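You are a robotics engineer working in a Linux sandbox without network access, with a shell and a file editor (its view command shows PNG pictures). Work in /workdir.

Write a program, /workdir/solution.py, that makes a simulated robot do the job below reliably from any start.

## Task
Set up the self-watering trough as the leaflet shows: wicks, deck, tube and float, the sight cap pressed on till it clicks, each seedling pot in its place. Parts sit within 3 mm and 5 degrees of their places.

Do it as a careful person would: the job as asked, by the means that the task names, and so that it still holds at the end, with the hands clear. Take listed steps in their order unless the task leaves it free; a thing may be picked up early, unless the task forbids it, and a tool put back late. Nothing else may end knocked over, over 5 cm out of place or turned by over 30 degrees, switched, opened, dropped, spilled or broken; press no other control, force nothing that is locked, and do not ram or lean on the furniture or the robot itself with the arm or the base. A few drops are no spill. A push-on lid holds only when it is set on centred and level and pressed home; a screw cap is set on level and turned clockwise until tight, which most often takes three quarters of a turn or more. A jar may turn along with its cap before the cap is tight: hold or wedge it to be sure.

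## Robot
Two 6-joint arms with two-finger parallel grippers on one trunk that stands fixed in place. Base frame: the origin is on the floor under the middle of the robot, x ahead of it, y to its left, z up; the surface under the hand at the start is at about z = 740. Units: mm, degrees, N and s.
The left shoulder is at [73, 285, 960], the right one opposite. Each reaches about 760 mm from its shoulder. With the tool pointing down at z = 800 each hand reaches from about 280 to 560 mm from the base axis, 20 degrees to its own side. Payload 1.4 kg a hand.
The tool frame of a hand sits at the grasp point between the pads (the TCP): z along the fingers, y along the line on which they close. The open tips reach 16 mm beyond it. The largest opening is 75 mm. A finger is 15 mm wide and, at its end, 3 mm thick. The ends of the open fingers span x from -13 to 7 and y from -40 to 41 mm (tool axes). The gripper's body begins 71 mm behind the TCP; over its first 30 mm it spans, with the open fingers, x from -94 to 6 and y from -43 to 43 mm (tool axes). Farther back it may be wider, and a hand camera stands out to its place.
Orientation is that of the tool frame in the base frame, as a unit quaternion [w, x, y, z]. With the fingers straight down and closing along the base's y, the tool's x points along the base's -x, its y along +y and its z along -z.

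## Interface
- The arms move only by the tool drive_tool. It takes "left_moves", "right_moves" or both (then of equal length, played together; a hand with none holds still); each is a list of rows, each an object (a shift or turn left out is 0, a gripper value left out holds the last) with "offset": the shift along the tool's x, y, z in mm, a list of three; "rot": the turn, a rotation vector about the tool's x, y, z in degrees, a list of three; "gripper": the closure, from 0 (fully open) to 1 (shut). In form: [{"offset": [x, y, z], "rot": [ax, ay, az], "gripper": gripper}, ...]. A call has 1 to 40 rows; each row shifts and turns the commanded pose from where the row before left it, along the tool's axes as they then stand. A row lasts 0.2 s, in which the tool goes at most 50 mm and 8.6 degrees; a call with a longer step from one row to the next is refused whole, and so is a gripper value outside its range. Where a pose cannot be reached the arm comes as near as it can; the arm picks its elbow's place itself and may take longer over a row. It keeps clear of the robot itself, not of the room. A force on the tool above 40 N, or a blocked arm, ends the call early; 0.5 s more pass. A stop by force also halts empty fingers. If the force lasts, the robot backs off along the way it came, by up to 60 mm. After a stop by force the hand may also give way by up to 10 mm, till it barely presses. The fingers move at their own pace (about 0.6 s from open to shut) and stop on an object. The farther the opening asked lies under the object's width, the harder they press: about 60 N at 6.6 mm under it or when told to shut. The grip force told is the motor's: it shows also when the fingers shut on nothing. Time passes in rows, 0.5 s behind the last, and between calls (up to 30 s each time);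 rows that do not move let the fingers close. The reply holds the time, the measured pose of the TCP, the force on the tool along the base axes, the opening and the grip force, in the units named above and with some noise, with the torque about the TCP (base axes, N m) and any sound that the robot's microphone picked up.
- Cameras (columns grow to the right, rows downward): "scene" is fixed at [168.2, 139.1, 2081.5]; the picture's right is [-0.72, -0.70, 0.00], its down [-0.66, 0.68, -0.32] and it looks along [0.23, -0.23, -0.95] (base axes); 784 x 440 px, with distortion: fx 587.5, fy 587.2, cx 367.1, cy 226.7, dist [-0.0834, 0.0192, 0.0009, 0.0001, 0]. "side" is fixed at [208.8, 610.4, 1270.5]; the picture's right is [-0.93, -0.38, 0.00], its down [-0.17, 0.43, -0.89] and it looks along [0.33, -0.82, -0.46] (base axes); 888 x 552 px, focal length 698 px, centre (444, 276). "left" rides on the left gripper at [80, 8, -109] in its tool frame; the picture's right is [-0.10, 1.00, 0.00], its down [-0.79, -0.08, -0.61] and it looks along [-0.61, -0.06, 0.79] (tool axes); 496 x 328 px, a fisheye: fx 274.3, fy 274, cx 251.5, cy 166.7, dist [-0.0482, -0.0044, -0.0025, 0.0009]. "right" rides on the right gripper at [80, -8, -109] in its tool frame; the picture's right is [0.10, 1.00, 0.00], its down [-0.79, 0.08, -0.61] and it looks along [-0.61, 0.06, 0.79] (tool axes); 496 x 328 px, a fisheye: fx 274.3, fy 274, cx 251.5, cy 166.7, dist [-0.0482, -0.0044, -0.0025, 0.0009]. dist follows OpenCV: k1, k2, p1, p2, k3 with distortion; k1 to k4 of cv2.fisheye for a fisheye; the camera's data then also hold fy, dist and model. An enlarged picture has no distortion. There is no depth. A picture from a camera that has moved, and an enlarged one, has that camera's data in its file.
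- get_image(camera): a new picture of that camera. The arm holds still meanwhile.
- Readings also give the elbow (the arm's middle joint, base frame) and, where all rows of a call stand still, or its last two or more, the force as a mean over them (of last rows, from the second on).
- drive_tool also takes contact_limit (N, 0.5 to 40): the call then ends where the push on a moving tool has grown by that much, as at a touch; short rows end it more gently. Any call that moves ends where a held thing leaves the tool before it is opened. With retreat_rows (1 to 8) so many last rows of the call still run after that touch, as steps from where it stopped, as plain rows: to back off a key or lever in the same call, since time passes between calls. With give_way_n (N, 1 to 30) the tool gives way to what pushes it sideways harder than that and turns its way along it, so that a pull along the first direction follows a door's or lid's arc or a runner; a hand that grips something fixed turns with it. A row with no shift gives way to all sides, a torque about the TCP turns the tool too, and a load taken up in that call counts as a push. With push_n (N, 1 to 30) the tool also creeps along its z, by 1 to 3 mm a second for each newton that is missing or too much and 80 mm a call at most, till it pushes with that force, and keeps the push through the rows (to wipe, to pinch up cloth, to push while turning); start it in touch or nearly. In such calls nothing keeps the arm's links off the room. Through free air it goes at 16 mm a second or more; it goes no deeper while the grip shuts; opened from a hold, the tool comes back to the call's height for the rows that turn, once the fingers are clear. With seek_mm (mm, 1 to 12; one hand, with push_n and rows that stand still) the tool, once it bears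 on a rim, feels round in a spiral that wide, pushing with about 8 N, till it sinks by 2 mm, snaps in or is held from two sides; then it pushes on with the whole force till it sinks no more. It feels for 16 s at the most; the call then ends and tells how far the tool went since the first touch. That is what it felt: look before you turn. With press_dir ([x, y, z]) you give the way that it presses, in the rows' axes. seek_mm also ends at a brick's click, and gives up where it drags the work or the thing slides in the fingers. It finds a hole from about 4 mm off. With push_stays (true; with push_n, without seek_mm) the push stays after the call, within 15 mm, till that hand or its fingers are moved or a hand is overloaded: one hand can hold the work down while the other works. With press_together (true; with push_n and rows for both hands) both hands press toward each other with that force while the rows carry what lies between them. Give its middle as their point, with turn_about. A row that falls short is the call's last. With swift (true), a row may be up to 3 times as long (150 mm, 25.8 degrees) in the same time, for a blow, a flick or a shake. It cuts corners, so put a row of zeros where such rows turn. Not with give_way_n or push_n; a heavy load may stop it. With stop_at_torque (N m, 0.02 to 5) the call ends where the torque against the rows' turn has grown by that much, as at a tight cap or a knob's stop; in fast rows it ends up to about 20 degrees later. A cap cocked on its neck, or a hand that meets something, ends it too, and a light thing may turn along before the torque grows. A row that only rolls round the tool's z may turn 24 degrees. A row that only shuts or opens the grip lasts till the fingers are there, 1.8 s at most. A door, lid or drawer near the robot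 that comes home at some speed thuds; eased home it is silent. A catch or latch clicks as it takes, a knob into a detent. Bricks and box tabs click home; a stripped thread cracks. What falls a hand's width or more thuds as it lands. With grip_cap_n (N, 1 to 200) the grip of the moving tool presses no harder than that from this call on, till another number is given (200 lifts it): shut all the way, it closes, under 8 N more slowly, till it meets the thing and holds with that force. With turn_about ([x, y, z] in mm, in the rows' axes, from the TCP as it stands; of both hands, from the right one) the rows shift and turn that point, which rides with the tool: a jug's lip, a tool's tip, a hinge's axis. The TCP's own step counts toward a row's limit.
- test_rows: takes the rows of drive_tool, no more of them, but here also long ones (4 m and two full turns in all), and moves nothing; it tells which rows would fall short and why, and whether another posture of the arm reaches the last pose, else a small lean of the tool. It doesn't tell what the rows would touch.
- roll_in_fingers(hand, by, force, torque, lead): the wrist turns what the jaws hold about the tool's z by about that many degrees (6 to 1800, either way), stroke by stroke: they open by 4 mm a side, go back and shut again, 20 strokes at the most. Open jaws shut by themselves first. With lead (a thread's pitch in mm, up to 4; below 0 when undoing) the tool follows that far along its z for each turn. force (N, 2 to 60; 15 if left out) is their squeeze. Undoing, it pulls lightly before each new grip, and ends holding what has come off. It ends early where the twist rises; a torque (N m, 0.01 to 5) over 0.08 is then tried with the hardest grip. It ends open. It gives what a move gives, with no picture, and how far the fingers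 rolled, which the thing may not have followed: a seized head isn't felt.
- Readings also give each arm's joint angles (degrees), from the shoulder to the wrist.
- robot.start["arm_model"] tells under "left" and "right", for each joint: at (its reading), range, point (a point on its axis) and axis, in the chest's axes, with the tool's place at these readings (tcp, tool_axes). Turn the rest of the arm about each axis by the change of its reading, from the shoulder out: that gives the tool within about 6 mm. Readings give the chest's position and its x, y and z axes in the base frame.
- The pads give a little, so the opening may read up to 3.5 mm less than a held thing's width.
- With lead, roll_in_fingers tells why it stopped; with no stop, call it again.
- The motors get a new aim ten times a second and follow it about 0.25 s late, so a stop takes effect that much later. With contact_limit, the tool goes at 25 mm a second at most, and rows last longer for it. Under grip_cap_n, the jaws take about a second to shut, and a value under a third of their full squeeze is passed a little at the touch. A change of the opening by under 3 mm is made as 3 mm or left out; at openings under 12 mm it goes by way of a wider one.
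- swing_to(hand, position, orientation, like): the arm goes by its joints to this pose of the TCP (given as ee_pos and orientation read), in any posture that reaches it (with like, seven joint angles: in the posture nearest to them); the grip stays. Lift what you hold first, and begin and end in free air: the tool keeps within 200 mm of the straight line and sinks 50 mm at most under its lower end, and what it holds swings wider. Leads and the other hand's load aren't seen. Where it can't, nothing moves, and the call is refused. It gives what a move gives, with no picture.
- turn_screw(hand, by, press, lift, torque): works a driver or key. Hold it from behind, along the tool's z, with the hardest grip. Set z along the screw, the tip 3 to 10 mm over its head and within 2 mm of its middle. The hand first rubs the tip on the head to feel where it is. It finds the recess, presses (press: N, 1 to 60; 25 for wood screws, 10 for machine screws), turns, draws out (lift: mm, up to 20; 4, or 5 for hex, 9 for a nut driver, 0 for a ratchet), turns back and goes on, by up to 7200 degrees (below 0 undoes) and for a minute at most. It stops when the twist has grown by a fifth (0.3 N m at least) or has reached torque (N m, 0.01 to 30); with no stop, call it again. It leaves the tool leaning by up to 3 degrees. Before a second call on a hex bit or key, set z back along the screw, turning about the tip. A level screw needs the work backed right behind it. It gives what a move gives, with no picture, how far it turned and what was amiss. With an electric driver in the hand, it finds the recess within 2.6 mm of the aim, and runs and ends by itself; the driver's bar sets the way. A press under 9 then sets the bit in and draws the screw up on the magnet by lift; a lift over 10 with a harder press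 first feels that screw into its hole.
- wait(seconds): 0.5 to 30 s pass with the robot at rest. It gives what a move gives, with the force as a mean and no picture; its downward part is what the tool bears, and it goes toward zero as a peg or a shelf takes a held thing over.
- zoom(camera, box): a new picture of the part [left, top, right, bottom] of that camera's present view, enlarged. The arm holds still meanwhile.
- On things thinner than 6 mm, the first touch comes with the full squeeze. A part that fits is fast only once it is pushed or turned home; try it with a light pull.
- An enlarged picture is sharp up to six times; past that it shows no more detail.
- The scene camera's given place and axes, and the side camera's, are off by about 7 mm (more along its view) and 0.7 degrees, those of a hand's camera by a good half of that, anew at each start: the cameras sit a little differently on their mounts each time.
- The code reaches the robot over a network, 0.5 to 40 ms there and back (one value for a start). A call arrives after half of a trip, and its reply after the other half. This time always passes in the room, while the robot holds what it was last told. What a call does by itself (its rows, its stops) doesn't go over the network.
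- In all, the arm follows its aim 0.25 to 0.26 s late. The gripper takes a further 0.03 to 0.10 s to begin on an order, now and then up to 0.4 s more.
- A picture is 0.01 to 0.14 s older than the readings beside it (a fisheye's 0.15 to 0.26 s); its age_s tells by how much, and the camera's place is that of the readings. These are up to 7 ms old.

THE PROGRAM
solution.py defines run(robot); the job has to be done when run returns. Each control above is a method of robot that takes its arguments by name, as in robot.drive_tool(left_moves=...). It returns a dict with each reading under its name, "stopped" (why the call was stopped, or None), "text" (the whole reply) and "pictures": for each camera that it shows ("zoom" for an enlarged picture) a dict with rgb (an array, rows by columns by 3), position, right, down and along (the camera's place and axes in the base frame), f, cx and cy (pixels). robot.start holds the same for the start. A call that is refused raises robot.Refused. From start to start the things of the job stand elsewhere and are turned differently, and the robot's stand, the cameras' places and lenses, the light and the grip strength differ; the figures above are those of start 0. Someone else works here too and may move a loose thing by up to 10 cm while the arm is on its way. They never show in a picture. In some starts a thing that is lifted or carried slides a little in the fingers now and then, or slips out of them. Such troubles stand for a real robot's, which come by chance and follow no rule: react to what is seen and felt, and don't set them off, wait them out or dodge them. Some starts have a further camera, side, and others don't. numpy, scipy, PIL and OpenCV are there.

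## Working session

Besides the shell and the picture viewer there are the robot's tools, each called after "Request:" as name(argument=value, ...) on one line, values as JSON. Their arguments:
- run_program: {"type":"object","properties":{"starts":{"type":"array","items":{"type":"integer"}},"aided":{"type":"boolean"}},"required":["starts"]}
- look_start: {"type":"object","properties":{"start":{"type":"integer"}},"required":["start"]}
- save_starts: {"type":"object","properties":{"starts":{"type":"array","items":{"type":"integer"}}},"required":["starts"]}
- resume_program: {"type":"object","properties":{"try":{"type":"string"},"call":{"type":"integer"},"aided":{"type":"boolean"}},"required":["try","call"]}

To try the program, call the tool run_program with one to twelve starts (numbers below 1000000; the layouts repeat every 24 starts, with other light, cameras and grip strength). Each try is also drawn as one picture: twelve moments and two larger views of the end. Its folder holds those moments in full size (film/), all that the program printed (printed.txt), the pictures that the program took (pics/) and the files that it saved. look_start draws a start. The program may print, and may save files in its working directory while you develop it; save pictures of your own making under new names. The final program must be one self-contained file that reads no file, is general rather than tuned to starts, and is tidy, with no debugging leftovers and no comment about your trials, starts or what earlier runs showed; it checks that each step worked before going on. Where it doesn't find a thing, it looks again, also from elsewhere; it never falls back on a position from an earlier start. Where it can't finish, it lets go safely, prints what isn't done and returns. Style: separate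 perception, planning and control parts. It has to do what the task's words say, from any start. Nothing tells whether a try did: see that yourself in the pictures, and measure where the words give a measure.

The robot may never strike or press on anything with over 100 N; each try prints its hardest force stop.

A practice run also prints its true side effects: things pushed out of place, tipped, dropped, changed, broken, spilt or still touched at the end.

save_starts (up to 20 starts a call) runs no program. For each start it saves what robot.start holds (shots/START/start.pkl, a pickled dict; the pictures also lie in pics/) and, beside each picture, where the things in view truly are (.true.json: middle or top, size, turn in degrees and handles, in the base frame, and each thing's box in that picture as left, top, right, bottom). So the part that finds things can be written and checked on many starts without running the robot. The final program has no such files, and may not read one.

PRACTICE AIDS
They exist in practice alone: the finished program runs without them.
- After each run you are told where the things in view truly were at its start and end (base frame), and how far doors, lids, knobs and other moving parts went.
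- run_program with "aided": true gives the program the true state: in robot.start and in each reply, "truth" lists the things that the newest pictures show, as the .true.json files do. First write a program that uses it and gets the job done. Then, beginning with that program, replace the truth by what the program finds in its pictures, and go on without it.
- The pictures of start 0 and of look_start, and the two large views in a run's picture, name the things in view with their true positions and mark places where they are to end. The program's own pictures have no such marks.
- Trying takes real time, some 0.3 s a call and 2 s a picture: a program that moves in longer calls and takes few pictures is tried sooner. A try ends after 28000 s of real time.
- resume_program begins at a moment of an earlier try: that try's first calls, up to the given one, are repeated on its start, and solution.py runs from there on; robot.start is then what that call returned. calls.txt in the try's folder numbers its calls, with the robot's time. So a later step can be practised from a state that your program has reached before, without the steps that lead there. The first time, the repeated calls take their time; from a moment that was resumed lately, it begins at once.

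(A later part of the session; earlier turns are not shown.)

```bash
cd /workdir; python3 - <<'E'
s=open('src/a_geometry.py').read()
old=s[s.index("    def cone(self"):s.index("    def edges_from")]
new='''    def turned(self, profile, cue, *holes):
        """A body of revolution with the (radius, height) corners given from below, seen by its outline."""
        corners = np.array([(0, profile[0][1]), *profile, (0, profile[-1][1])], float)
        runs = unit(np.diff(corners, axis=0))
        normals = runs[:, ::-1] * (1, -1)
        for (r0, z0), (r1, z1) in zip(profile, profile[1:]):
            if z1 > z0:
                self.solid(drum(r0, z0, r1, z1), *holes)
                self.cones.append((r0, z0, r1, z1, np.array(cue, float), int(np.clip((z1 - z0) / 2, 1, 14))))
        for (r, z), below, above, run in zip(profile, normals, normals[1:], runs[1:]):
            if below @ run < 0:
                for away in (below, above):
                    self.circle(r, z, -below - above, cue, n=int(np.clip(3 * r, 24, 48)), facing=-away)
        return self

'''
s=s.replace(old,new)
s=s[:s.index("    def distance(self")].rstrip()+"\n\n\n"
s=s.replace('''def blend(A, B, s):''','''def adjoint(T):
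    """Takes a twist along the axes of T to the axes of the frame that T is given in."""
    R = T[:3, :3]
    return np.block([[R, np.cross(T[:3, 3], R.T).T], [np.zeros((3, 3)), R]])


def variances(shift, turn):
    """Covariance of a twist from its standard deviations in mm and degrees."""
    return np.diag(np.r_[np.broadcast_to(shift, 3), np.broadcast_to(turn, 3) * DEG] ** 2)


def blend(A, B, s):''')
s=s.replace('''def rotvec(R):''','''def about(axis, angle):
    """Rotation matrices about the x (0), y (1) or z (2) axis for an array of angles."""
    angle = np.asarray(angle, float) * DEG
    i, j = (axis + 1) % 3, (axis + 2) % 3
    R = np.zeros(angle.shape + (3, 3))
    R[..., axis, axis] = 1
    R[..., i, i] = R[..., j, j] = np.cos(angle)
    R[..., j, i], R[..., i, j] = np.sin(angle), -np.sin(angle)
    return R


def rotvec(R):''')
s=s.replace('''    T = np.eye(4)
    T[:3, 3] = t
    if R is not None:
        T[:3, :3] = R
    return T
''','''    """A pose, or an array of poses, as 4 x 4 matrices."""
    R, t = np.eye(3) if R is None else R, np.asarray(t, float)
    T = np.zeros(np.broadcast_shapes(R.shape[:-2], t.shape[:-1]) + (4, 4))
    T[..., :3, :3], T[..., :3, 3], T[..., 3, 3] = R, t, 1
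    return T
''').replace("    return frame(T[:3, :3], T[:3, 3] + d)","    return frame(T[..., :3, :3], T[..., :3, 3] + d)").replace("rot(UP * azimuth * DEG) @ rot([0, -tilt * DEG, 0]) @","about(2, azimuth) @ about(1, -np.asarray(tilt)) @").replace("frame(rot(UP * yaw * DEG), (x, y, z))","frame(about(2, yaw), (x, y, z))")
s=s.replace('''class Shape:''','''class Arm:
    """Kinematics of one arm. Joint angles turn the same way for both arms here."""

    SHOULDER, UPPER, FORE, WRIST = (20, 0, 0), (0, 0, 264), (245, 0, 60), (0, 0, -74)
    TOOL = np.array([44.0, 0.0, 166.3])
    FLIP = np.diag([-1.0, 1.0, -1.0])

    def __init__(self, model, chest):
        self.base = np.array([*model["point"][0][:2], model["point"][1][2]]) + chest
        self.sign = np.sign(model["axis"][0][2])
        self.limits = np.sort([self.angles(end) for end in np.array(model["range"]).T], axis=0)

    def angles(self, reading):
        q = np.asarray(reading, float)[[0, 1, 3, 4, 5, 6]] - (0, 0, 0, 0, 90, 0)
        return q * (self.sign, 1, 1, 1, self.sign, self.sign)

    def chain(self, q):
        """The tool's pose, and a point and the axis of each joint."""
        turn = about(2, q[..., 0])
        pitch = turn @ about(1, q[..., 1] + q[..., 2] + q[..., 3] - 180)
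        shoulder = self.base + turn @ self.SHOULDER
        elbow = shoulder + turn @ about(1, q[..., 1]) @ self.UPPER
        bend = elbow + turn @ about(1, q[..., 1] + q[..., 2] - 90) @ self.FORE
        wrist = bend + pitch @ self.WRIST
        R = pitch @ about(0, -q[..., 4]) @ about(2, -q[..., 5]) @ self.FLIP
        points = [np.broadcast_to(self.base, wrist.shape), shoulder, elbow, bend, wrist, wrist]
        axes = [turn[..., 2], turn[..., 1], turn[..., 1], turn[..., 1], -pitch[..., 0], R[..., 2]]
        return frame(R, wrist + R @ self.TOOL), np.stack(points, -2), np.stack(axes, -2)

    def pose(self, q):
        return self.chain(np.asarray(q, float))[0]

    def jacobian(self, q):
        """The tool's twist, along its own axes, for a degree of each joint."""
        T, points, axes = self.chain(q)
        return np.vstack([T[:3, :3].T @ np.cross(axes, T[:3, 3] - points).T, T[:3, :3].T @ axes.T]) * DEG

    def solve(self, T):
        """Joint angles for tool poses, and how many degrees they keep from the limits (below 0: out of reach)."""
        R = T[..., :3, :3]
        wrist = T[..., :3, 3] - R @ self.TOOL - self.base
        q1 = np.arctan2(wrist[..., 1], wrist[..., 0]) / DEG
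        M = about(2, -q1) @ R @ self.FLIP
        pitch = np.arctan2(M[..., 0, 2], M[..., 2, 2]) / DEG
        q5 = np.arcsin(np.clip(M[..., 1, 2], -1, 1)) / DEG
        q6 = -np.arctan2(M[..., 1, 0], M[..., 1, 1]) / DEG
        link = about(1, pitch) @ self.WRIST
        r = np.hypot(wrist[..., 0], wrist[..., 1]) - self.SHOULDER[0] - link[..., 0]
        z = wrist[..., 2] - link[..., 2]
        upper, fore, span = self.UPPER[2], np.linalg.norm(self.FORE), np.hypot(r, z)
        bent = np.arccos(np.clip((span ** 2 - upper ** 2 - fore ** 2) / (2 * upper * fore), -1, 1))
        q2 = (np.arctan2(r, z) - np.arctan2(fore * np.sin(bent), upper + fore * np.cos(bent))) / DEG
        q3 = (bent + np.arctan2(self.FORE[2], self.FORE[0])) / DEG
        q = np.stack([q1, q2, q3, pitch + 180 - q2 - q3, q5, q6], -1)
        slack = np.minimum(q - self.limits[0], self.limits[1] - q).min(-1)
        return q, np.minimum(slack, (upper + fore - span - 3) / 2)


class Shape:''')
open('src/a_geometry.py','w').write(s)
E
cat > src/b_parts.py <<'E'
# ======================================================================================
# Models of the parts and of the hand
# ======================================================================================

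TABLE = 740.0
ANY = np.zeros(3)
LIGHT = np.ones(3) / 3
RED = np.array([1.0, -0.7, -0.3])
WOOD = np.array([0.6, 0.2, -0.8])
POT_CUES = {"pink": (1.0, -1.3, 0.3), "yellow": (0.4, 0.4, -0.8), "blue": (-0.9, 0.0, 0.9)}

WICK_SEATS = (-98.0, -40.0, 40.0)        # along the trough, whose +x end takes the tube
TUBE_SEAT = 98.0
POT_SEATS = {"pink": -98.0, "yellow": -40.0, "blue": 40.0}      # as the leaflet shows them
FLOOR, SOCKET_TOP, LEDGE, RIM = 8.4, 18.4, 50.0, 62.0
PLATE = 4.0                              # the deck's thickness


def trough_shape():
    s = Shape().bound((0, 0, 31), 145)
    s.solid(box((-134, 134), (-39, 39), (1, LEDGE - 0.5)), box((-127.1, 127.1), (-32.1, 32.1), (FLOOR - 0.1, 70)))
    flare = [(i * x, j * y, z) for i in (1, -1) for j in (1, -1) for x, y, z in ((129.3, 34.3, 46), (133.6, 38.6, 66))]
    s.solid(box((-134, 134), (-39, 39), (LEDGE - 0.5, RIM - 0.7)), hull(flare))
    s.rectangle(133.8, 38.8, RIM - 0.8, (-1, -1), ANY, facing=(-1, 0))
    s.rectangle(132.3, 37.3, RIM - 0.3, (1, 0), LIGHT, facing=(1, -0.25))
    s.rectangle(127.05, 32.1, LEDGE - 0.4, (1, 0), LIGHT, 9, facing=(-1, 0))
    s.rectangle(129.95, 35.1, LEDGE + 0.1, (-1, 0), LIGHT, 9, facing=(-1, 0))
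    s.rectangle(126.6, 31.85, FLOOR, (-1, 0), LIGHT, 9, facing=(-1, 0))
    for i, j in itertools.product((1, -1), repeat=2):
        for away in ((-i, 0, 0), (0, -j, 0)):
            s.line((134.2 * i, 39.1 * j, 6), (134.2 * i, 39.1 * j, 58), (-i, -j, 0), ANY, facing=away)
    for x, inner in [(x, 8.95) for x in WICK_SEATS] + [(TUBE_SEAT, 13.85)]:
        s.solid(drum(inner + 2.3, FLOOR, inner + 2.3, SOCKET_TOP, x), drum(inner + 0.2, 0, inner + 0.2, 30, x))
        s.circle(inner, SOCKET_TOP, (1, 0), LIGHT, x, 16, facing=(-1, 0.1))
        s.circle(inner + 2.45, SOCKET_TOP, (-1, 0), LIGHT, x, 16, facing=(1, 0))
    return s


def deck_shape(p=dict(hx=129, hy=34, t=4.0, big=21.6, small=13.1, kx=6, ky=16, kz=29)):
    holes = [(x, p['big']) for x in WICK_SEATS] + [(TUBE_SEAT, p['small'])]
    s = Shape().bound((0, 0, 10), 136)
    s.solid(box((-p['hx'], p['hx']), (-p['hy'], p['hy']), (0, p['t'])), *[drum(r + 0.2, -2, r + 0.2, 8, x) for x, r in holes])
    s.solid(box((-p['kx'], p['kx']), (-p['ky'], p['ky']), (0, p['kz'])))
    s.rectangle(p['hx'], p['hy'], p['t'], (-1, 0), LIGHT, 8)
    for x, r in holes:
        s.circle(r, p['t'], (1, 0), LIGHT, x, 32)
    return s


def block_shape():
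    s = Shape().bound((0, 0, 8), 120).solid(box((-115, 115), (-22, 22), (0, 17)))
    s.rectangle(115, 22, 17, (-1, 0), WOOD, facing=(-1, 0))
    s.rectangle(115, 22, 0, (-1, 1), WOOD, facing=(1, 0))
    return s


def wick_shape(p=dict(r=7, e=5, c=3)):
    return Shape().bound((0, 0, 18), 20).turned([(p['e'], 0), (p['r'], p['c']), (p['r'], 36 - p['c']), (p['e'], 36)], RED)


def tube_shape(p=dict(r=12, i=9.2, h=70)):
    s = Shape().bound((0, 0, 35), 38).turned([(p['r'], 0), (p['r'], p['h'])], ANY, drum(p['i'] + .2, -2, p['i'] + .2, 72))
    for z, face in ((0, -1), (p['h'], 1)):
        s.circle(p['i'], z, (1, 0), LIGHT, n=32, facing=(0, face))
    s.circle(p['r'], p['h'], (-1, 0), LIGHT, n=32, facing=(1, 0))
    return s


def float_shape(p=dict(b=8, bz=19, bz2=22, s=2.5, h=6, hz0=62, hz=65, hz2=85, e=4, top=88, b0=6, b0z=2)):
    s = Shape().bound((0, 0, 44), 46)
    s.turned([(p['b0'], 0), (p['b'], p['b0z']), (p['b'], p['bz']), (p['s'], p['bz2'])], ANY)
    s.turned([(p['s'], p['bz2']), (p['s'], p['hz0']), (p['h'], p['hz']), (p['h'], p['hz2']), (p['e'], p['top'])], RED)
    return s


def cap_shape(p=dict(r=15, h=13, i=13.2, g=13.2, z1=24, z2=39, w=0.35)):
    s = Shape().bound((0, 0, 25), 30).turned([(p['r'], 0), (p['r'], p['h'])], ANY, drum(12, -2, 12, 20))
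    s.circle(p['i'], 0, (1, 0), LIGHT, n=32, facing=(0, -1))
    for z in (p['z1'], p['z2']):
        for side in (1, -1):
            s.circle(p['g'], z + side * p['w'], (0, side), LIGHT, n=20)
    return s


def pot_shape(colour, p=dict(b=17, w=19, z=28, r=25, top=46, i=22.5)):
    s = Shape().bound((0, 0, 25), 36)
    s.turned([(p['b'], 0), (p['w'], p['z']), (p['r'], p['z']), (p['r'], p['top'])], POT_CUES[colour])
    s.circle(p['r'], p['top'], (-1, 0), LIGHT, n=32, facing=(1, 0))
    s.circle(p['i'], p['top'], (1, 0), LIGHT, n=32, facing=(-1, 0))
    return s


def finger_points(gap, side):
    """Corners of one finger's convex pieces in the tool frame."""
    tip = [(x, y, z) for x, z, t in ((6, 16, 3), (-5, 16, 3), (7, 0, 8), (-21, 0, 8), (8, -40, 32), (-60, -36, 24))
           for y in (0, t)]
    base = [(x, y, z) for x in (9, -94) for y in (0, 36) for z in (-39, -56)]
    return [(np.array(piece, float) + (0, gap / 2, 0)) * (1, side, 1) for piece in (tip, base)]


def hand_shape(gap):
    s = Shape().bound((-40, 0, -60), 150)
    for side in (1, -1):
        for piece in finger_points(gap, side):
            s.solid(hull(piece))
    return s.solid(box((-94, 8), (-46, 46), (-101, -50)))


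E
cat > src/d_belief.py <<'E'
# ======================================================================================
# Perception: one joint estimate of where the parts, the cameras and the hands truly are
# ======================================================================================

class Belief:
    """The covariance of all estimated frames, as in an extended Kalman filter."""

    def __init__(self):
        self.P = np.zeros((0, 0))
        self.nodes = []

    def add(self, node, covariance):
        n = len(self.P)
        node.at = slice(n, n + len(covariance))
        self.P = np.pad(self.P, (0, len(covariance)))
        self.P[node.at, node.at] = covariance
        self.nodes.append(node)

    def relation(self, viewer, node):
        """The node's pose in the viewer's frame, and how its twist depends on the state."""
        T = inv(viewer.pose) @ node.pose
        return T, node.jacobian() - adjoint(inv(T)) @ viewer.jacobian()

    def expect(self, viewer, node):
        T, G = self.relation(viewer, node)
        return T, G @ self.P @ G.T

    def update(self, viewer, node, fit):
        total = np.zeros(len(self.P))
        for _ in range(3):
            T, G = self.relation(viewer, node)
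            gain = self.P @ G.T @ np.linalg.inv(np.eye(6) + fit.info @ G @ self.P @ G.T)
            step = gain @ (fit.info @ (twist_between(T, fit.pose) + G @ total) + fit.pull) - total
            total += step
            for other in self.nodes:
                other.correct(step[other.at])
        self.P -= gain @ fit.info @ G @ self.P
        self.P = (self.P + self.P.T) / 2


class Node:
    """An uncertain frame that rides on its parent (None: the base frame)."""

    def __init__(self, belief, parent, local, covariance):
        self.belief, self.parent, self.local = belief, parent, local
        belief.add(self, covariance)

    @property
    def pose(self):
        return self.parent.pose @ self.local if self.parent else self.local

    def jacobian(self):
        J = adjoint(inv(self.local)) @ self.parent.jacobian() if self.parent else np.zeros((6, len(self.belief.P)))
        J[:, self.at] = np.eye(6)
        return J

    def correct(self, step):
        self.local = twisted(self.local, step)

    def put(self, parent, local, covariance):
        """Start the estimate afresh."""
        self.parent, self.local = parent, local
        self.belief.P[self.at, :] = self.belief.P[:, self.at] = 0
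        self.doubt(covariance)

    def doubt(self, covariance):
        self.belief.P[self.at, self.at] += covariance


class ToolNode:
    """A hand's true tool frame: the readings plus a lasting offset and a changing play in each joint."""

    OFFSET = np.array([1.2, 1.5, 1.5, 2.0, 2.0, 2.0])
    PLAY = np.array([0.2, 0.15, 0.2, 0.4, 0.4, 0.5])

    def __init__(self, belief, arm, told, q):
        self.belief, self.arm, self.told, self.q = belief, arm, told, q
        self.state = np.zeros(12)
        belief.add(self, np.diag(np.r_[self.OFFSET, self.PLAY] ** 2))

    @property
    def error(self):
        return self.state[:6] + self.state[6:]

    @property
    def pose(self):
        return self.told @ inv(self.arm.pose(self.q)) @ self.arm.pose(self.q + self.error)

    def jacobian(self):
        J = np.zeros((6, len(self.belief.P)))
        J[:, self.at] = np.tile(self.arm.jacobian(self.q + self.error), 2)
        return J

    def correct(self, step):
        self.state += step

    def moved(self, told, q):
        travel = np.abs(q - self.q)
        keep = np.r_[np.ones(6), np.exp(-(travel + 0.1 * travel.max() + 0.05) / 1.5)]
        drift = np.minimum(travel.max(), 30) / 30 * (0.25 * self.PLAY) ** 2
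        P = self.belief.P
        P[self.at, :] *= keep[:, None]
        P[:, self.at] *= keep
        P[self.at, self.at] += np.diag(np.r_[drift, (1 - keep[6:] ** 2) * self.PLAY ** 2])
        self.state *= keep
        self.told, self.q = told, q

    def told_for(self, pose):
        """What the readings will be when the tool truly is at this pose."""
        q = self.arm.solve(pose)[0]
        return pose @ inv(self.arm.pose(q)) @ self.arm.pose(q - self.error)


class Camera(Node):
    """A camera, with the lens of its plain picture for aiming enlarged ones."""

    def __init__(self, robot, name, belief, tool=None):
        self.robot, self.name, self.lens = robot, name, robot.start["pictures"][name]
        self.size = np.array(np.shape(self.lens["rgb"])[1::-1])
        self.mount = inv(tool.told) @ camera_pose(self.lens) if tool else camera_pose(self.lens)
        spread = variances((4, 4, 6), 0.45) if tool else variances((7, 7, 12), 0.7)
        super().__init__(belief, tool, self.mount, spread)

    def lens_pixels(self, X):
        """Where points (camera frame) lie in the plain picture."""
        k, r = self.lens.get("dist", np.zeros(4)), np.maximum(np.hypot(X[:, 0], X[:, 1]), 1e-9)
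        a = np.arctan2(r, X[:, 2]) if self.lens.get("model") == "fisheye" else r / X[:, 2]
        a = a * (1 + k[0] * a ** 2 + k[1] * a ** 4)
        return self.lens["f"] * X[:, :2] * (a / r)[:, None] + (self.lens["cx"], self.lens["cy"])

    def zoom(self, low, high):
        low = np.clip(low, 0, self.size - 40)
        high = np.clip(high, low + 40, self.size)
        reply = self.robot.zoom(camera=self.name, box=[int(v) for v in (*low, *high)])
        view = View(reply["pictures"]["zoom"])
        if self.parent:
            self.parent.told = view.told @ inv(self.mount)
        return view

    def look_at(self, points, margin):
        """An enlarged picture of these points (base frame) and `margin` mm round them."""
        X = apply(inv(self.pose), points)
        X = np.vstack([X + margin * np.array(d) for d in ((1, 0, 0), (-1, 0, 0), (0, 1, 0), (0, -1, 0))])
        X[:, 2] = np.maximum(X[:, 2], np.abs(X[:, :2]).max(1) / 1.3)
        pixels = self.lens_pixels(X)
        return self.zoom(pixels.min(0), pixels.max(0))


E
cat > src/h_hand.py <<'E'
# ======================================================================================
# Control: one hand
# ======================================================================================

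FULL_GAP = 75.0


class Hand:
    """Drives one arm to true poses, keeping track of the pose that it was last told to take."""

    def __init__(self, robot, side, belief):
        self.robot, self.side = robot, side
        self.arm = Arm(robot.start["arm_model"][side], np.array(robot.start["chest position"]))
        self.reply = robot.start
        self.tool = ToolNode(belief, self.arm, *self._readings())
        self.camera = Camera(robot, side, belief, self.tool)
        self.command = self.tool.told
        self.held = None

    def _readings(self):
        w, x, y, z = self.reply[self.side + "_orientation"]
        told = frame(Rotation.from_quat([x, y, z, w]).as_matrix(), self.reply[self.side + "_ee_pos"])
        return told, self.arm.angles(self.reply[self.side + "_joint angles"])

    @property
    def pose(self):
        return self.tool.pose

    @property
    def gap(self):
        return self.reply[self.side + "_finger_gap"]

    @property
    def force(self):
        return np.array(self.reply[self.side + "_force"])

    def send(self, rows, **options):
        """Plays the rows; tells whether the call ran to its end."""
        self.reply = self.robot.drive_tool(**{self.side + "_moves": rows}, **options)
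        self.tool.moved(*self._readings())
        for row in rows:
            self.command = twisted(self.command, np.r_[row.get("offset", [0] * 3), np.array(row.get("rot", [0] * 3)) * DEG])
        lag = twist_between(self.command, self.tool.told)
        lost = np.linalg.norm(lag[:3]) > 20 or np.linalg.norm(lag[3:]) > 5 * DEG
        if self.reply["stopped"] or lost:
            self.command = self.tool.told
        return not (self.reply["stopped"] or lost)

    def drive(self, commands, step, gap=None, **options):
        """Goes through the commanded poses by at most `step` mm a row, and comes to rest."""
        rows, at = [], self.command
        for goal in commands:
            d = twist_between(at, goal)
            n = int(np.ceil(max(np.linalg.norm(d[:3]) / step, np.linalg.norm(d[3:]) / (min(step / 4, 7) * DEG), 1e-3)))
            poses = [blend(at, goal, i / n) for i in range(n + 1)]
            rows += [twist_between(a, b) for a, b in zip(poses, poses[1:])]
            at = goal
        rows = [{"offset": d[:3].tolist(), "rot": (d[3:] / DEG).tolist()} for d in rows + [np.zeros(6)]]
        if gap is not None:
            rows[0]["gripper"] = float(np.clip(1 - gap / FULL_GAP, 0, 1))
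        return all(self.send(rows[i:i + 40], **options) for i in range(0, len(rows), 40))

    def follow(self, joint_path, step=35, gap=None):
        """Travels along a list of true joint angles."""
        return self.drive([self.arm.pose(q - self.tool.error) for q in joint_path], step, gap)

    def go(self, pose, step=12, gap=None, **options):
        """Moves straight to a true pose nearby, allowing for how far the arm now trails its command."""
        change = twist_between(self.tool.told, self.tool.told_for(pose))
        return self.drive([twisted(self.command, change)], step, gap, **options)

    def settle(self, pose, within=0.7, tries=4):
        """Goes to the pose and corrects until the readings agree with it."""
        for _ in range(tries):
            miss = twist_between(self.pose, pose)
            if np.linalg.norm(miss[:3]) < within and np.linalg.norm(miss[3:]) < max(within, 0.6) * DEG:
                break
            if not self.go(pose):
                return False
        return True

    def open(self, gap):
        self.send([{"gripper": float(np.clip(1 - gap / FULL_GAP, 0, 1))}])

    def close(self, force):
        self.send([{"gripper": 1.0}], grip_cap_n=force)


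E
cat > dev/build.py <<'E'
import glob,sys
src=''.join(open(f).read() for f in sorted(glob.glob('/workdir/src/*.py')))
for f in sys.argv[1:]: src+='\n\n'+open(f).read()
open('/workdir/solution.py','w').write(src.rstrip()+'\n'); compile(src,'s','exec')
E
cat > dev/rec.py <<'E'
import pickle as _pk
np.set_printoptions(precision=2,suppress=True,linewidth=200)
_F=open('out.txt','w')
def P(*a): print(*a,file=_F,flush=True)
def truth_pose(t):
    c=np.array(t['centre'],float)
    if t['tilt']>45:
        R=about(2,t['yaw'])@about(0,t['tilt']); return frame(R,c-R[:,2]*t['size'][2]/2)
    return flat_pose(c[0],c[1],t['foot_top_z'][0],t['yaw'])
def park(h):
    s=np.sign(h.arm.base[1]); q=np.array([80.*s,-5,95,75,0,0])
    q0=h.tool.q; ok=h.follow([q0+(q-q0)*k/12 for k in range(1,13)]); P('park',ok,h.tool.q,h.reply['stopped'])
E
cat > dev/e_scene.py <<'E'
def run(robot):
    b=Belief(); hands=[Hand(robot,s,b) for s in('left','right')]; scene=Camera(robot,'scene',b)
    D={'start':robot.start,'fingers':[],'tiles':[]}
    for h in hands:
        D['fingers'].append(robot.zoom(camera=h.side,box=[150,60,360,230])['pictures']['zoom'])
        park(h)
    w,hh=scene.size
    for i in range(2):
        for j in range(2):
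            r=robot.zoom(camera='scene',box=[int(v) for v in (max(0,i*w/2-12),max(0,j*hh/2-7),min(w,(i+1)*w/2+12),min(hh,(j+1)*hh/2+7))])
            D['tiles'].append(r['pictures']['zoom'])
    r=robot.get_image(camera='scene'); D['raw']=r['pictures']['scene']; D['truth']=r.get('truth'); D['q']=[h.tool.q for h in hands]
    _pk.dump(D,open('data.pkl','wb'))
E
python3 dev/build.py dev/rec.py dev/e_scene.py; cat > dev/t8.py <<'E'
import sys; sys.path.insert(0,'dev')
from lib import *
st=pickle.load(open('shots/0/start.pkl','rb'))
for side in('left','right'):
    a=Arm(st['arm_model'][side],np.array(st['chest position'])); q=a.angles(st[side+'_joint angles']); T=a.pose(q)
    print(T[:3,3],st[side+'_ee_pos'],rotvec(T[:3,:3]@q2R(st[side+'_orientation']).T)/DEG,a.limits.ravel())
    q=np.array([20,30,80,40,15,-70.]); print(a.solve(a.pose(q)), np.abs(twist_between(a.pose(q),a.pose(q+0.01*np.arange(6)))-a.jacobian(q)@(0.01*np.arange(6))).max())
T=frame(rot([.1,.2,.3]),[10,20,30]); print(np.abs(adjoint(T)-adj(T)).max())
for f in (trough_shape,deck_shape,wick_shape,tube_shape,float_shape,cap_shape,block_shape): print(len(f().edges))
E
python3 dev/t8.py
```

```text
[273.47  15.29 975.34] [273.5, 15.2, 975.0] [-0.06 -0.01  0.03] [-173.  -88.    2.  -88.  -88. -118.  148.  118.  175.   88.   88.  118.]
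(array([ 20.,  30.,  80.,  40.,  15., -70.]), np.float64(40.41242147295674)) 0.0002042116678187128
[ 317.76 -405.71 1009.77] [318.0, -405.7, 1010.0] [ 0.06 -0.02 -0.04] [-148.  -88.    2.  -88.  -88. -118.  173.  118.  175.   88.   88.  118.]
(array([ 20.,  30.,  80.,  40.,  15., -70.]), np.float64(40.41242147295674)) 0.00020421166776188326
8.881784197001252e-16
738
226
192
240
384
292
212
```

```bash
cd /workdir; ls; wc -l src/*.py dev/*.py; ls runs
```

```text
dev
pics
runs
shots
solution.py
src
start0
v
  300 src/a_geometry.py
  108 src/b_parts.py
  176 src/c_edges.py
  148 src/d_belief.py
   88 src/h_hand.py
    4 dev/build.py
   29 dev/calib.py
   13 dev/cat.py
   41 dev/common.py
   13 dev/e_scene.py
   50 dev/exp_base.py
   33 dev/kin.py
   13 dev/layouts.py
    9 dev/leaf.py
   22 dev/leaf2.py
   21 dev/lib.py
   10 dev/mont.py
   32 dev/plotlay.py
   12 dev/rec.py
   21 dev/t1.py
   14 dev/t2.py
   20 dev/t3.py
    6 dev/t4.py
   34 dev/t5.py
   31 dev/t6.py
   24 dev/t7.py
    9 dev/t8.py
 1281 total
003_start0
005_start0
006_start0
007_start0
```

```bash
cd /workdir; cat src/a_geometry.py src/b_parts.py
```

```text
"""Sets up the self-watering trough: wicks, deck, tube, float, sight cap and seedling pots.

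Units are mm, N and s; angles are in degrees where they are named, in radians inside twists.
The file has five parts: geometry and part models, perception, planning, control, and the job.
"""
import itertools

import cv2
import numpy as np
from scipy.spatial import ConvexHull
from scipy.spatial.transform import Rotation

# ======================================================================================
# Geometry
# ======================================================================================

UP = np.array([0.0, 0.0, 1.0])
DEG = np.pi / 180


def unit(v):
    v = np.asarray(v, float)
    return v / np.maximum(np.linalg.norm(v, axis=-1, keepdims=True), 1e-12)


def rot(v):
    """Rotation matrix of a rotation vector (radians)."""
    return cv2.Rodrigues(np.asarray(v, float))[0]


def about(axis, angle):
    """Rotation matrices about the x (0), y (1) or z (2) axis for an array of angles."""
    angle = np.asarray(angle, float) * DEG
    i, j = (axis + 1) % 3, (axis + 2) % 3
    R = np.zeros(angle.shape + (3, 3))
    R[..., axis, axis] = 1
    R[..., i, i] = R[..., j, j] = np.cos(angle)
    R[..., j, i], R[..., i, j] = np.sin(angle), -np.sin(angle)
    return R


def rotvec(R):
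    return Rotation.from_matrix(R).as_rotvec()


def frame(R=None, t=(0, 0, 0)):
    """A pose, or an array of poses, as 4 x 4 matrices."""
    R, t = np.eye(3) if R is None else R, np.asarray(t, float)
    T = np.zeros(np.broadcast_shapes(R.shape[:-2], t.shape[:-1]) + (4, 4))
    T[..., :3, :3], T[..., :3, 3], T[..., 3, 3] = R, t, 1
    return T


def inv(T):
    return frame(T[:3, :3].T, -T[:3, :3].T @ T[:3, 3])


def apply(T, X):
    return np.asarray(X, float) @ T[:3, :3].T + T[:3, 3]


def shifted(T, d):
    """The pose T moved by d along the axes that it is given in."""
    return frame(T[..., :3, :3], T[..., :3, 3] + d)


def twisted(T, d):
    """The pose T shifted by d[:3] and turned by d[3:], both along its own axes."""
    return T @ frame(rot(d[3:]), d[:3])


def twist_between(A, B):
    D = inv(A) @ B
    return np.r_[D[:3, 3], rotvec(D[:3, :3])]


def adjoint(T):
    """Takes a twist along the axes of T to the axes of the frame that T is given in."""
    R = T[:3, :3]
    return np.block([[R, np.cross(T[:3, 3], R.T).T], [np.zeros((3, 3)), R]])


def variances(shift, turn):
    """Covariance of a twist from its standard deviations in mm and degrees."""
    return np.diag(np.r_[np.broadcast_to(shift, 3), np.broadcast_to(turn, 3) * DEG] ** 2)


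def blend(A, B, s):
    return twisted(A, s * twist_between(A, B))


def flat_pose(x, y, z, yaw=0.0):
    return frame(about(2, yaw), (x, y, z))


def heading(v):
    return np.arctan2(v[1], v[0]) / DEG


def direction(angle):
    return np.array([np.cos(angle * DEG), np.sin(angle * DEG), 0.0])


def wrap(angle):
    return (angle + 180) % 360 - 180


def angle_between(a, b):
    return np.arccos(np.clip(unit(a) @ unit(b), -1, 1)) / DEG


def turn_onto(a, b):
    """The smallest rotation that takes direction a to direction b."""
    return rot(unit(np.cross(a, b)) * angle_between(a, b) * DEG)


def tool_rotation(azimuth, tilt):
    """Fingers down and closing level; the hand's camera faces `azimuth`, the tips lean that way by `tilt`."""
    return about(2, azimuth) @ about(1, -np.asarray(tilt)) @ np.diag([-1.0, 1.0, -1.0])


def hull(points):
    """Planes (outward normal, offset) of the convex hull of the points."""
    return np.unique(np.round(ConvexHull(points).equations, 5), axis=0)


def box(xs, ys, zs):
    return hull(list(itertools.product(xs, ys, zs)))


def ring_points(r, z, x=0.0, n=20):
    a = np.arange(n) * 2 * np.pi / n
    return np.c_[x + r * np.cos(a), r * np.sin(a), np.full(n, z)]


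def drum(r0, z0, r1, z1, x=0.0):
    return hull(np.vstack([ring_points(r0, z0, x), ring_points(r1, z1, x)]))


def ray_span(planes, start, step, grow):
    """Where the rays start + s * step enter and leave a convex solid that is grown by `grow`."""
    gap = grow - (start @ planes[:, :3].T + planes[:, 3])
    rate = step @ planes[:, :3].T
    rate = np.where(np.abs(rate) < 1e-9, 1e-9, rate)
    s = gap / rate
    return np.where(rate < 0, s, -np.inf).max(1), np.where(rate > 0, s, np.inf).min(1)


class Arm:
    """Kinematics of one arm. Joint angles turn the same way for both arms here."""

    SHOULDER, UPPER, FORE, WRIST = (20, 0, 0), (0, 0, 264), (245, 0, 60), (0, 0, -74)
    TOOL = np.array([44.0, 0.0, 166.3])
    FLIP = np.diag([-1.0, 1.0, -1.0])

    def __init__(self, model, chest):
        self.base = np.array([*model["point"][0][:2], model["point"][1][2]]) + chest
        self.sign = np.sign(model["axis"][0][2])
        self.limits = np.sort([self.angles(end) for end in np.array(model["range"]).T], axis=0)

    def angles(self, reading):
        q = np.asarray(reading, float)[[0, 1, 3, 4, 5, 6]] - (0, 0, 0, 0, 90, 0)
        return q * (self.sign, 1, 1, 1, self.sign, self.sign)

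    def chain(self, q):
        """The tool's pose, and a point and the axis of each joint."""
        turn = about(2, q[..., 0])
        pitch = turn @ about(1, q[..., 1] + q[..., 2] + q[..., 3] - 180)
        shoulder = self.base + turn @ self.SHOULDER
        elbow = shoulder + turn @ about(1, q[..., 1]) @ self.UPPER
        bend = elbow + turn @ about(1, q[..., 1] + q[..., 2] - 90) @ self.FORE
        wrist = bend + pitch @ self.WRIST
        R = pitch @ about(0, -q[..., 4]) @ about(2, -q[..., 5]) @ self.FLIP
        points = [np.broadcast_to(self.base, wrist.shape), shoulder, elbow, bend, wrist, wrist]
        axes = [turn[..., 2], turn[..., 1], turn[..., 1], turn[..., 1], -pitch[..., 0], R[..., 2]]
        return frame(R, wrist + R @ self.TOOL), np.stack(points, -2), np.stack(axes, -2)

    def pose(self, q):
        return self.chain(np.asarray(q, float))[0]

    def jacobian(self, q):
        """The tool's twist, along its own axes, for a degree of each joint."""
        T, points, axes = self.chain(q)
        return np.vstack([T[:3, :3].T @ np.cross(axes, T[:3, 3] - points).T, T[:3, :3].T @ axes.T]) * DEG

    def solve(self, T):
        """Joint angles for tool poses, and how many degrees they keep from the limits (below 0: out of reach)."""
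        R = T[..., :3, :3]
        wrist = T[..., :3, 3] - R @ self.TOOL - self.base
        q1 = np.arctan2(wrist[..., 1], wrist[..., 0]) / DEG
        M = about(2, -q1) @ R @ self.FLIP
        pitch = np.arctan2(M[..., 0, 2], M[..., 2, 2]) / DEG
        q5 = np.arcsin(np.clip(M[..., 1, 2], -1, 1)) / DEG
        q6 = -np.arctan2(M[..., 1, 0], M[..., 1, 1]) / DEG
        link = about(1, pitch) @ self.WRIST
        r = np.hypot(wrist[..., 0], wrist[..., 1]) - self.SHOULDER[0] - link[..., 0]
        z = wrist[..., 2] - link[..., 2]
        upper, fore, span = self.UPPER[2], np.linalg.norm(self.FORE), np.hypot(r, z)
        bent = np.arccos(np.clip((span ** 2 - upper ** 2 - fore ** 2) / (2 * upper * fore), -1, 1))
        q2 = (np.arctan2(r, z) - np.arctan2(fore * np.sin(bent), upper + fore * np.cos(bent))) / DEG
        q3 = (bent + np.arctan2(self.FORE[2], self.FORE[0])) / DEG
        q = np.stack([q1, q2, q3, pitch + 180 - q2 - q3, q5, q6], -1)
        slack = np.minimum(q - self.limits[0], self.limits[1] - q).min(-1)
        return q, np.minimum(slack, (upper + fore - span - 3) / 2)


class Shape:
    """A rigid thing: convex solids with holes, and the edges by which it is seen.

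    An edge's cue is a weighting of log red, green and blue that is higher on the edge's
    `inside`; a cue of zeros stands for a change of any kind. An edge with a `facing`
    counts only for cameras on that side of it.
    """

    def __init__(self):
        self.solids = []
        self.cones = []
        self.edges = np.zeros((0, 15))
        self.centre, self.radius = np.zeros(3), 0.0

    def solid(self, planes, *holes):
        self.solids.append((planes, holes))
        return self

    def bound(self, centre, radius):
        self.centre, self.radius = np.array(centre, float), radius
        return self

    def _add(self, points, *rest):
        parts = [np.broadcast_to(np.asarray(a, float), points.shape) for a in (points, *rest)]
        self.edges = np.vstack([self.edges, np.hstack(parts)])

    def line(self, a, b, inside, cue, step=6.0, facing=(0, 0, 0)):
        a, b = np.array(a, float), np.array(b, float)
        n = max(2, int(round(np.linalg.norm(b - a) / step)))
        self._add(a + np.outer((np.arange(n) + 0.5) / n, b - a), unit(b - a), inside, cue, facing)

    def rectangle(self, hx, hy, z, inside, cue, step=6.0, facing=(0, 0)):
        """A level rectangle; `inside` and `facing` are given as (outward, upward)."""
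        for out, half, spacing in (((0, hy, 0), (hx, 0, 0), step), ((hx, 0, 0), (0, hy, 0), step / 2)):
            for middle in (np.array(out), -np.array(out)):
                sides = [unit(middle) * v[0] + UP * v[1] for v in (inside, facing)]
                self.line(middle - half + UP * z, middle + half + UP * z, sides[0], cue, spacing, sides[1])

    def circle(self, r, z, inside, cue, x=0.0, n=24, facing=(0, 0)):
        """A level circle; `inside` and `facing` are given as (outward, upward)."""
        out = ring_points(1.0, 0.0, n=n)
        self._add(out * r + (x, 0, z), np.cross(UP, out), out * inside[0] + UP * inside[1], cue,
                  out * facing[0] + UP * facing[1])

    def turned(self, profile, cue, *holes):
        """A body of revolution with the (radius, height) corners given from below, seen by its outline."""
        corners = np.array([(0, profile[0][1]), *profile, (0, profile[-1][1])], float)
        runs = unit(np.diff(corners, axis=0))
        normals = runs[:, ::-1] * (1, -1)
        for (r0, z0), (r1, z1) in zip(profile, profile[1:]):
            if z1 > z0:
                self.solid(drum(r0, z0, r1, z1), *holes)
                self.cones.append((r0, z0, r1, z1, np.array(cue, float), int(np.clip((z1 - z0) / 2, 1, 14))))
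        for (r, z), below, above, run in zip(profile, normals, normals[1:], runs[1:]):
            if below @ run < 0:
                for away in (below, above):
                    self.circle(r, z, -below - above, cue, n=int(np.clip(3 * r, 24, 48)), facing=-away)
        return self

    def edges_from(self, eye):
        """Edge samples as rows (point, tangent, inside, cue) for a camera at `eye`."""
        rows = [self.edges[((eye - self.edges[:, :3]) * self.edges[:, 12:]).sum(1) >= 0, :12]]
        for r0, z0, r1, z1, cue, n in self.cones:
            slope = (r1 - r0) / (z1 - z0)
            c = (r0 + slope * (eye[2] - z0)) / max(np.hypot(eye[0], eye[1]), 1e-6)
            if abs(c) >= 0.98:
                continue
            s = (np.arange(n)[:, None] + 0.5) / n
            for side in (1, -1):
                out = direction(heading(eye) + side * np.arccos(c) / DEG)
                points = out * (r0 + s * (r1 - r0)) + UP * (z0 + s * (z1 - z0))
                rows.append(np.hstack([points, np.tile(np.r_[unit(out * slope + UP), -out, cue], (n, 1))]))
        return np.vstack(rows)

    def hides(self, points, eye, grow):
        """Which of the points the shape hides from the eye (both in the shape's frame)."""
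        step = eye - points
        s = np.clip(((self.centre - points) * step).sum(1) / (step * step).sum(1), 0, 1)
        near = np.linalg.norm(points + s[:, None] * step - self.centre, axis=1) < self.radius + max(grow, 0)
        hidden = np.zeros(len(points), bool)
        for planes, holes in self.solids:
            k = np.flatnonzero(near & ~hidden)
            if not len(k):
                break
            a, b = ray_span(planes, points[k], step[k], grow)
            a, b = np.maximum(a, 0), np.minimum(b, 1)
            hit = a < b
            for hole in holes:
                c, d = ray_span(hole, points[k], step[k], -grow)
                hit &= (c > a) | (d < b)
            hidden[k] = hit
        return hidden


# ======================================================================================
# Models of the parts and of the hand
# ======================================================================================

TABLE = 740.0
ANY = np.zeros(3)
LIGHT = np.ones(3) / 3
RED = np.array([1.0, -0.7, -0.3])
WOOD = np.array([0.6, 0.2, -0.8])
POT_CUES = {"pink": (1.0, -1.3, 0.3), "yellow": (0.4, 0.4, -0.8), "blue": (-0.9, 0.0, 0.9)}

WICK_SEATS = (-98.0, -40.0, 40.0)        # along the trough, whose +x end takes the tube
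TUBE_SEAT = 98.0
POT_SEATS = {"pink": -98.0, "yellow": -40.0, "blue": 40.0}      # as the leaflet shows them
FLOOR, SOCKET_TOP, LEDGE, RIM = 8.4, 18.4, 50.0, 62.0
PLATE = 4.0                              # the deck's thickness


def trough_shape():
    s = Shape().bound((0, 0, 31), 145)
    s.solid(box((-134, 134), (-39, 39), (1, LEDGE - 0.5)), box((-127.1, 127.1), (-32.1, 32.1), (FLOOR - 0.1, 70)))
    flare = [(i * x, j * y, z) for i in (1, -1) for j in (1, -1) for x, y, z in ((129.3, 34.3, 46), (133.6, 38.6, 66))]
    s.solid(box((-134, 134), (-39, 39), (LEDGE - 0.5, RIM - 0.7)), hull(flare))
    s.rectangle(133.8, 38.8, RIM - 0.8, (-1, -1), ANY, facing=(-1, 0))
    s.rectangle(132.3, 37.3, RIM - 0.3, (1, 0), LIGHT, facing=(1, -0.25))
    s.rectangle(127.05, 32.1, LEDGE - 0.4, (1, 0), LIGHT, 9, facing=(-1, 0))
    s.rectangle(129.95, 35.1, LEDGE + 0.1, (-1, 0), LIGHT, 9, facing=(-1, 0))
    s.rectangle(126.6, 31.85, FLOOR, (-1, 0), LIGHT, 9, facing=(-1, 0))
    for i, j in itertools.product((1, -1), repeat=2):
        for away in ((-i, 0, 0), (0, -j, 0)):
            s.line((134.2 * i, 39.1 * j, 6), (134.2 * i, 39.1 * j, 58), (-i, -j, 0), ANY, facing=away)
    for x, inner in [(x, 8.95) for x in WICK_SEATS] + [(TUBE_SEAT, 13.85)]:
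        s.solid(drum(inner + 2.3, FLOOR, inner + 2.3, SOCKET_TOP, x), drum(inner + 0.2, 0, inner + 0.2, 30, x))
        s.circle(inner, SOCKET_TOP, (1, 0), LIGHT, x, 16, facing=(-1, 0.1))
        s.circle(inner + 2.45, SOCKET_TOP, (-1, 0), LIGHT, x, 16, facing=(1, 0))
    return s


def deck_shape(p=dict(hx=129, hy=34, t=4.0, big=21.6, small=13.1, kx=6, ky=16, kz=29)):
    holes = [(x, p['big']) for x in WICK_SEATS] + [(TUBE_SEAT, p['small'])]
    s = Shape().bound((0, 0, 10), 136)
    s.solid(box((-p['hx'], p['hx']), (-p['hy'], p['hy']), (0, p['t'])), *[drum(r + 0.2, -2, r + 0.2, 8, x) for x, r in holes])
    s.solid(box((-p['kx'], p['kx']), (-p['ky'], p['ky']), (0, p['kz'])))
    s.rectangle(p['hx'], p['hy'], p['t'], (-1, 0), LIGHT, 8)
    for x, r in holes:
        s.circle(r, p['t'], (1, 0), LIGHT, x, 32)
    return s


def block_shape():
    s = Shape().bound((0, 0, 8), 120).solid(box((-115, 115), (-22, 22), (0, 17)))
    s.rectangle(115, 22, 17, (-1, 0), WOOD, facing=(-1, 0))
    s.rectangle(115, 22, 0, (-1, 1), WOOD, facing=(1, 0))
    return s


def wick_shape(p=dict(r=7, e=5, c=3)):
    return Shape().bound((0, 0, 18), 20).turned([(p['e'], 0), (p['r'], p['c']), (p['r'], 36 - p['c']), (p['e'], 36)], RED)


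def tube_shape(p=dict(r=12, i=9.2, h=70)):
    s = Shape().bound((0, 0, 35), 38).turned([(p['r'], 0), (p['r'], p['h'])], ANY, drum(p['i'] + .2, -2, p['i'] + .2, 72))
    for z, face in ((0, -1), (p['h'], 1)):
        s.circle(p['i'], z, (1, 0), LIGHT, n=32, facing=(0, face))
    s.circle(p['r'], p['h'], (-1, 0), LIGHT, n=32, facing=(1, 0))
    return s


def float_shape(p=dict(b=8, bz=19, bz2=22, s=2.5, h=6, hz0=62, hz=65, hz2=85, e=4, top=88, b0=6, b0z=2)):
    s = Shape().bound((0, 0, 44), 46)
    s.turned([(p['b0'], 0), (p['b'], p['b0z']), (p['b'], p['bz']), (p['s'], p['bz2'])], ANY)
    s.turned([(p['s'], p['bz2']), (p['s'], p['hz0']), (p['h'], p['hz']), (p['h'], p['hz2']), (p['e'], p['top'])], RED)
    return s


def cap_shape(p=dict(r=15, h=13, i=13.2, g=13.2, z1=24, z2=39, w=0.35)):
    s = Shape().bound((0, 0, 25), 30).turned([(p['r'], 0), (p['r'], p['h'])], ANY, drum(12, -2, 12, 20))
    s.circle(p['i'], 0, (1, 0), LIGHT, n=32, facing=(0, -1))
    for z in (p['z1'], p['z2']):
        for side in (1, -1):
            s.circle(p['g'], z + side * p['w'], (0, side), LIGHT, n=20)
    return s


def pot_shape(colour, p=dict(b=17, w=19, z=28, r=25, top=46, i=22.5)):
    s = Shape().bound((0, 0, 25), 36)
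    s.turned([(p['b'], 0), (p['w'], p['z']), (p['r'], p['z']), (p['r'], p['top'])], POT_CUES[colour])
    s.circle(p['r'], p['top'], (-1, 0), LIGHT, n=32, facing=(1, 0))
    s.circle(p['i'], p['top'], (1, 0), LIGHT, n=32, facing=(-1, 0))
    return s


def finger_points(gap, side):
    """Corners of one finger's convex pieces in the tool frame."""
    tip = [(x, y, z) for x, z, t in ((6, 16, 3), (-5, 16, 3), (7, 0, 8), (-21, 0, 8), (8, -40, 32), (-60, -36, 24))
           for y in (0, t)]
    base = [(x, y, z) for x in (9, -94) for y in (0, 36) for z in (-39, -56)]
    return [(np.array(piece, float) + (0, gap / 2, 0)) * (1, side, 1) for piece in (tip, base)]


def hand_shape(gap):
    s = Shape().bound((-40, 0, -60), 150)
    for side in (1, -1):
        for piece in finger_points(gap, side):
            s.solid(hull(piece))
    return s.solid(box((-94, 8), (-46, 46), (-101, -50)))
```

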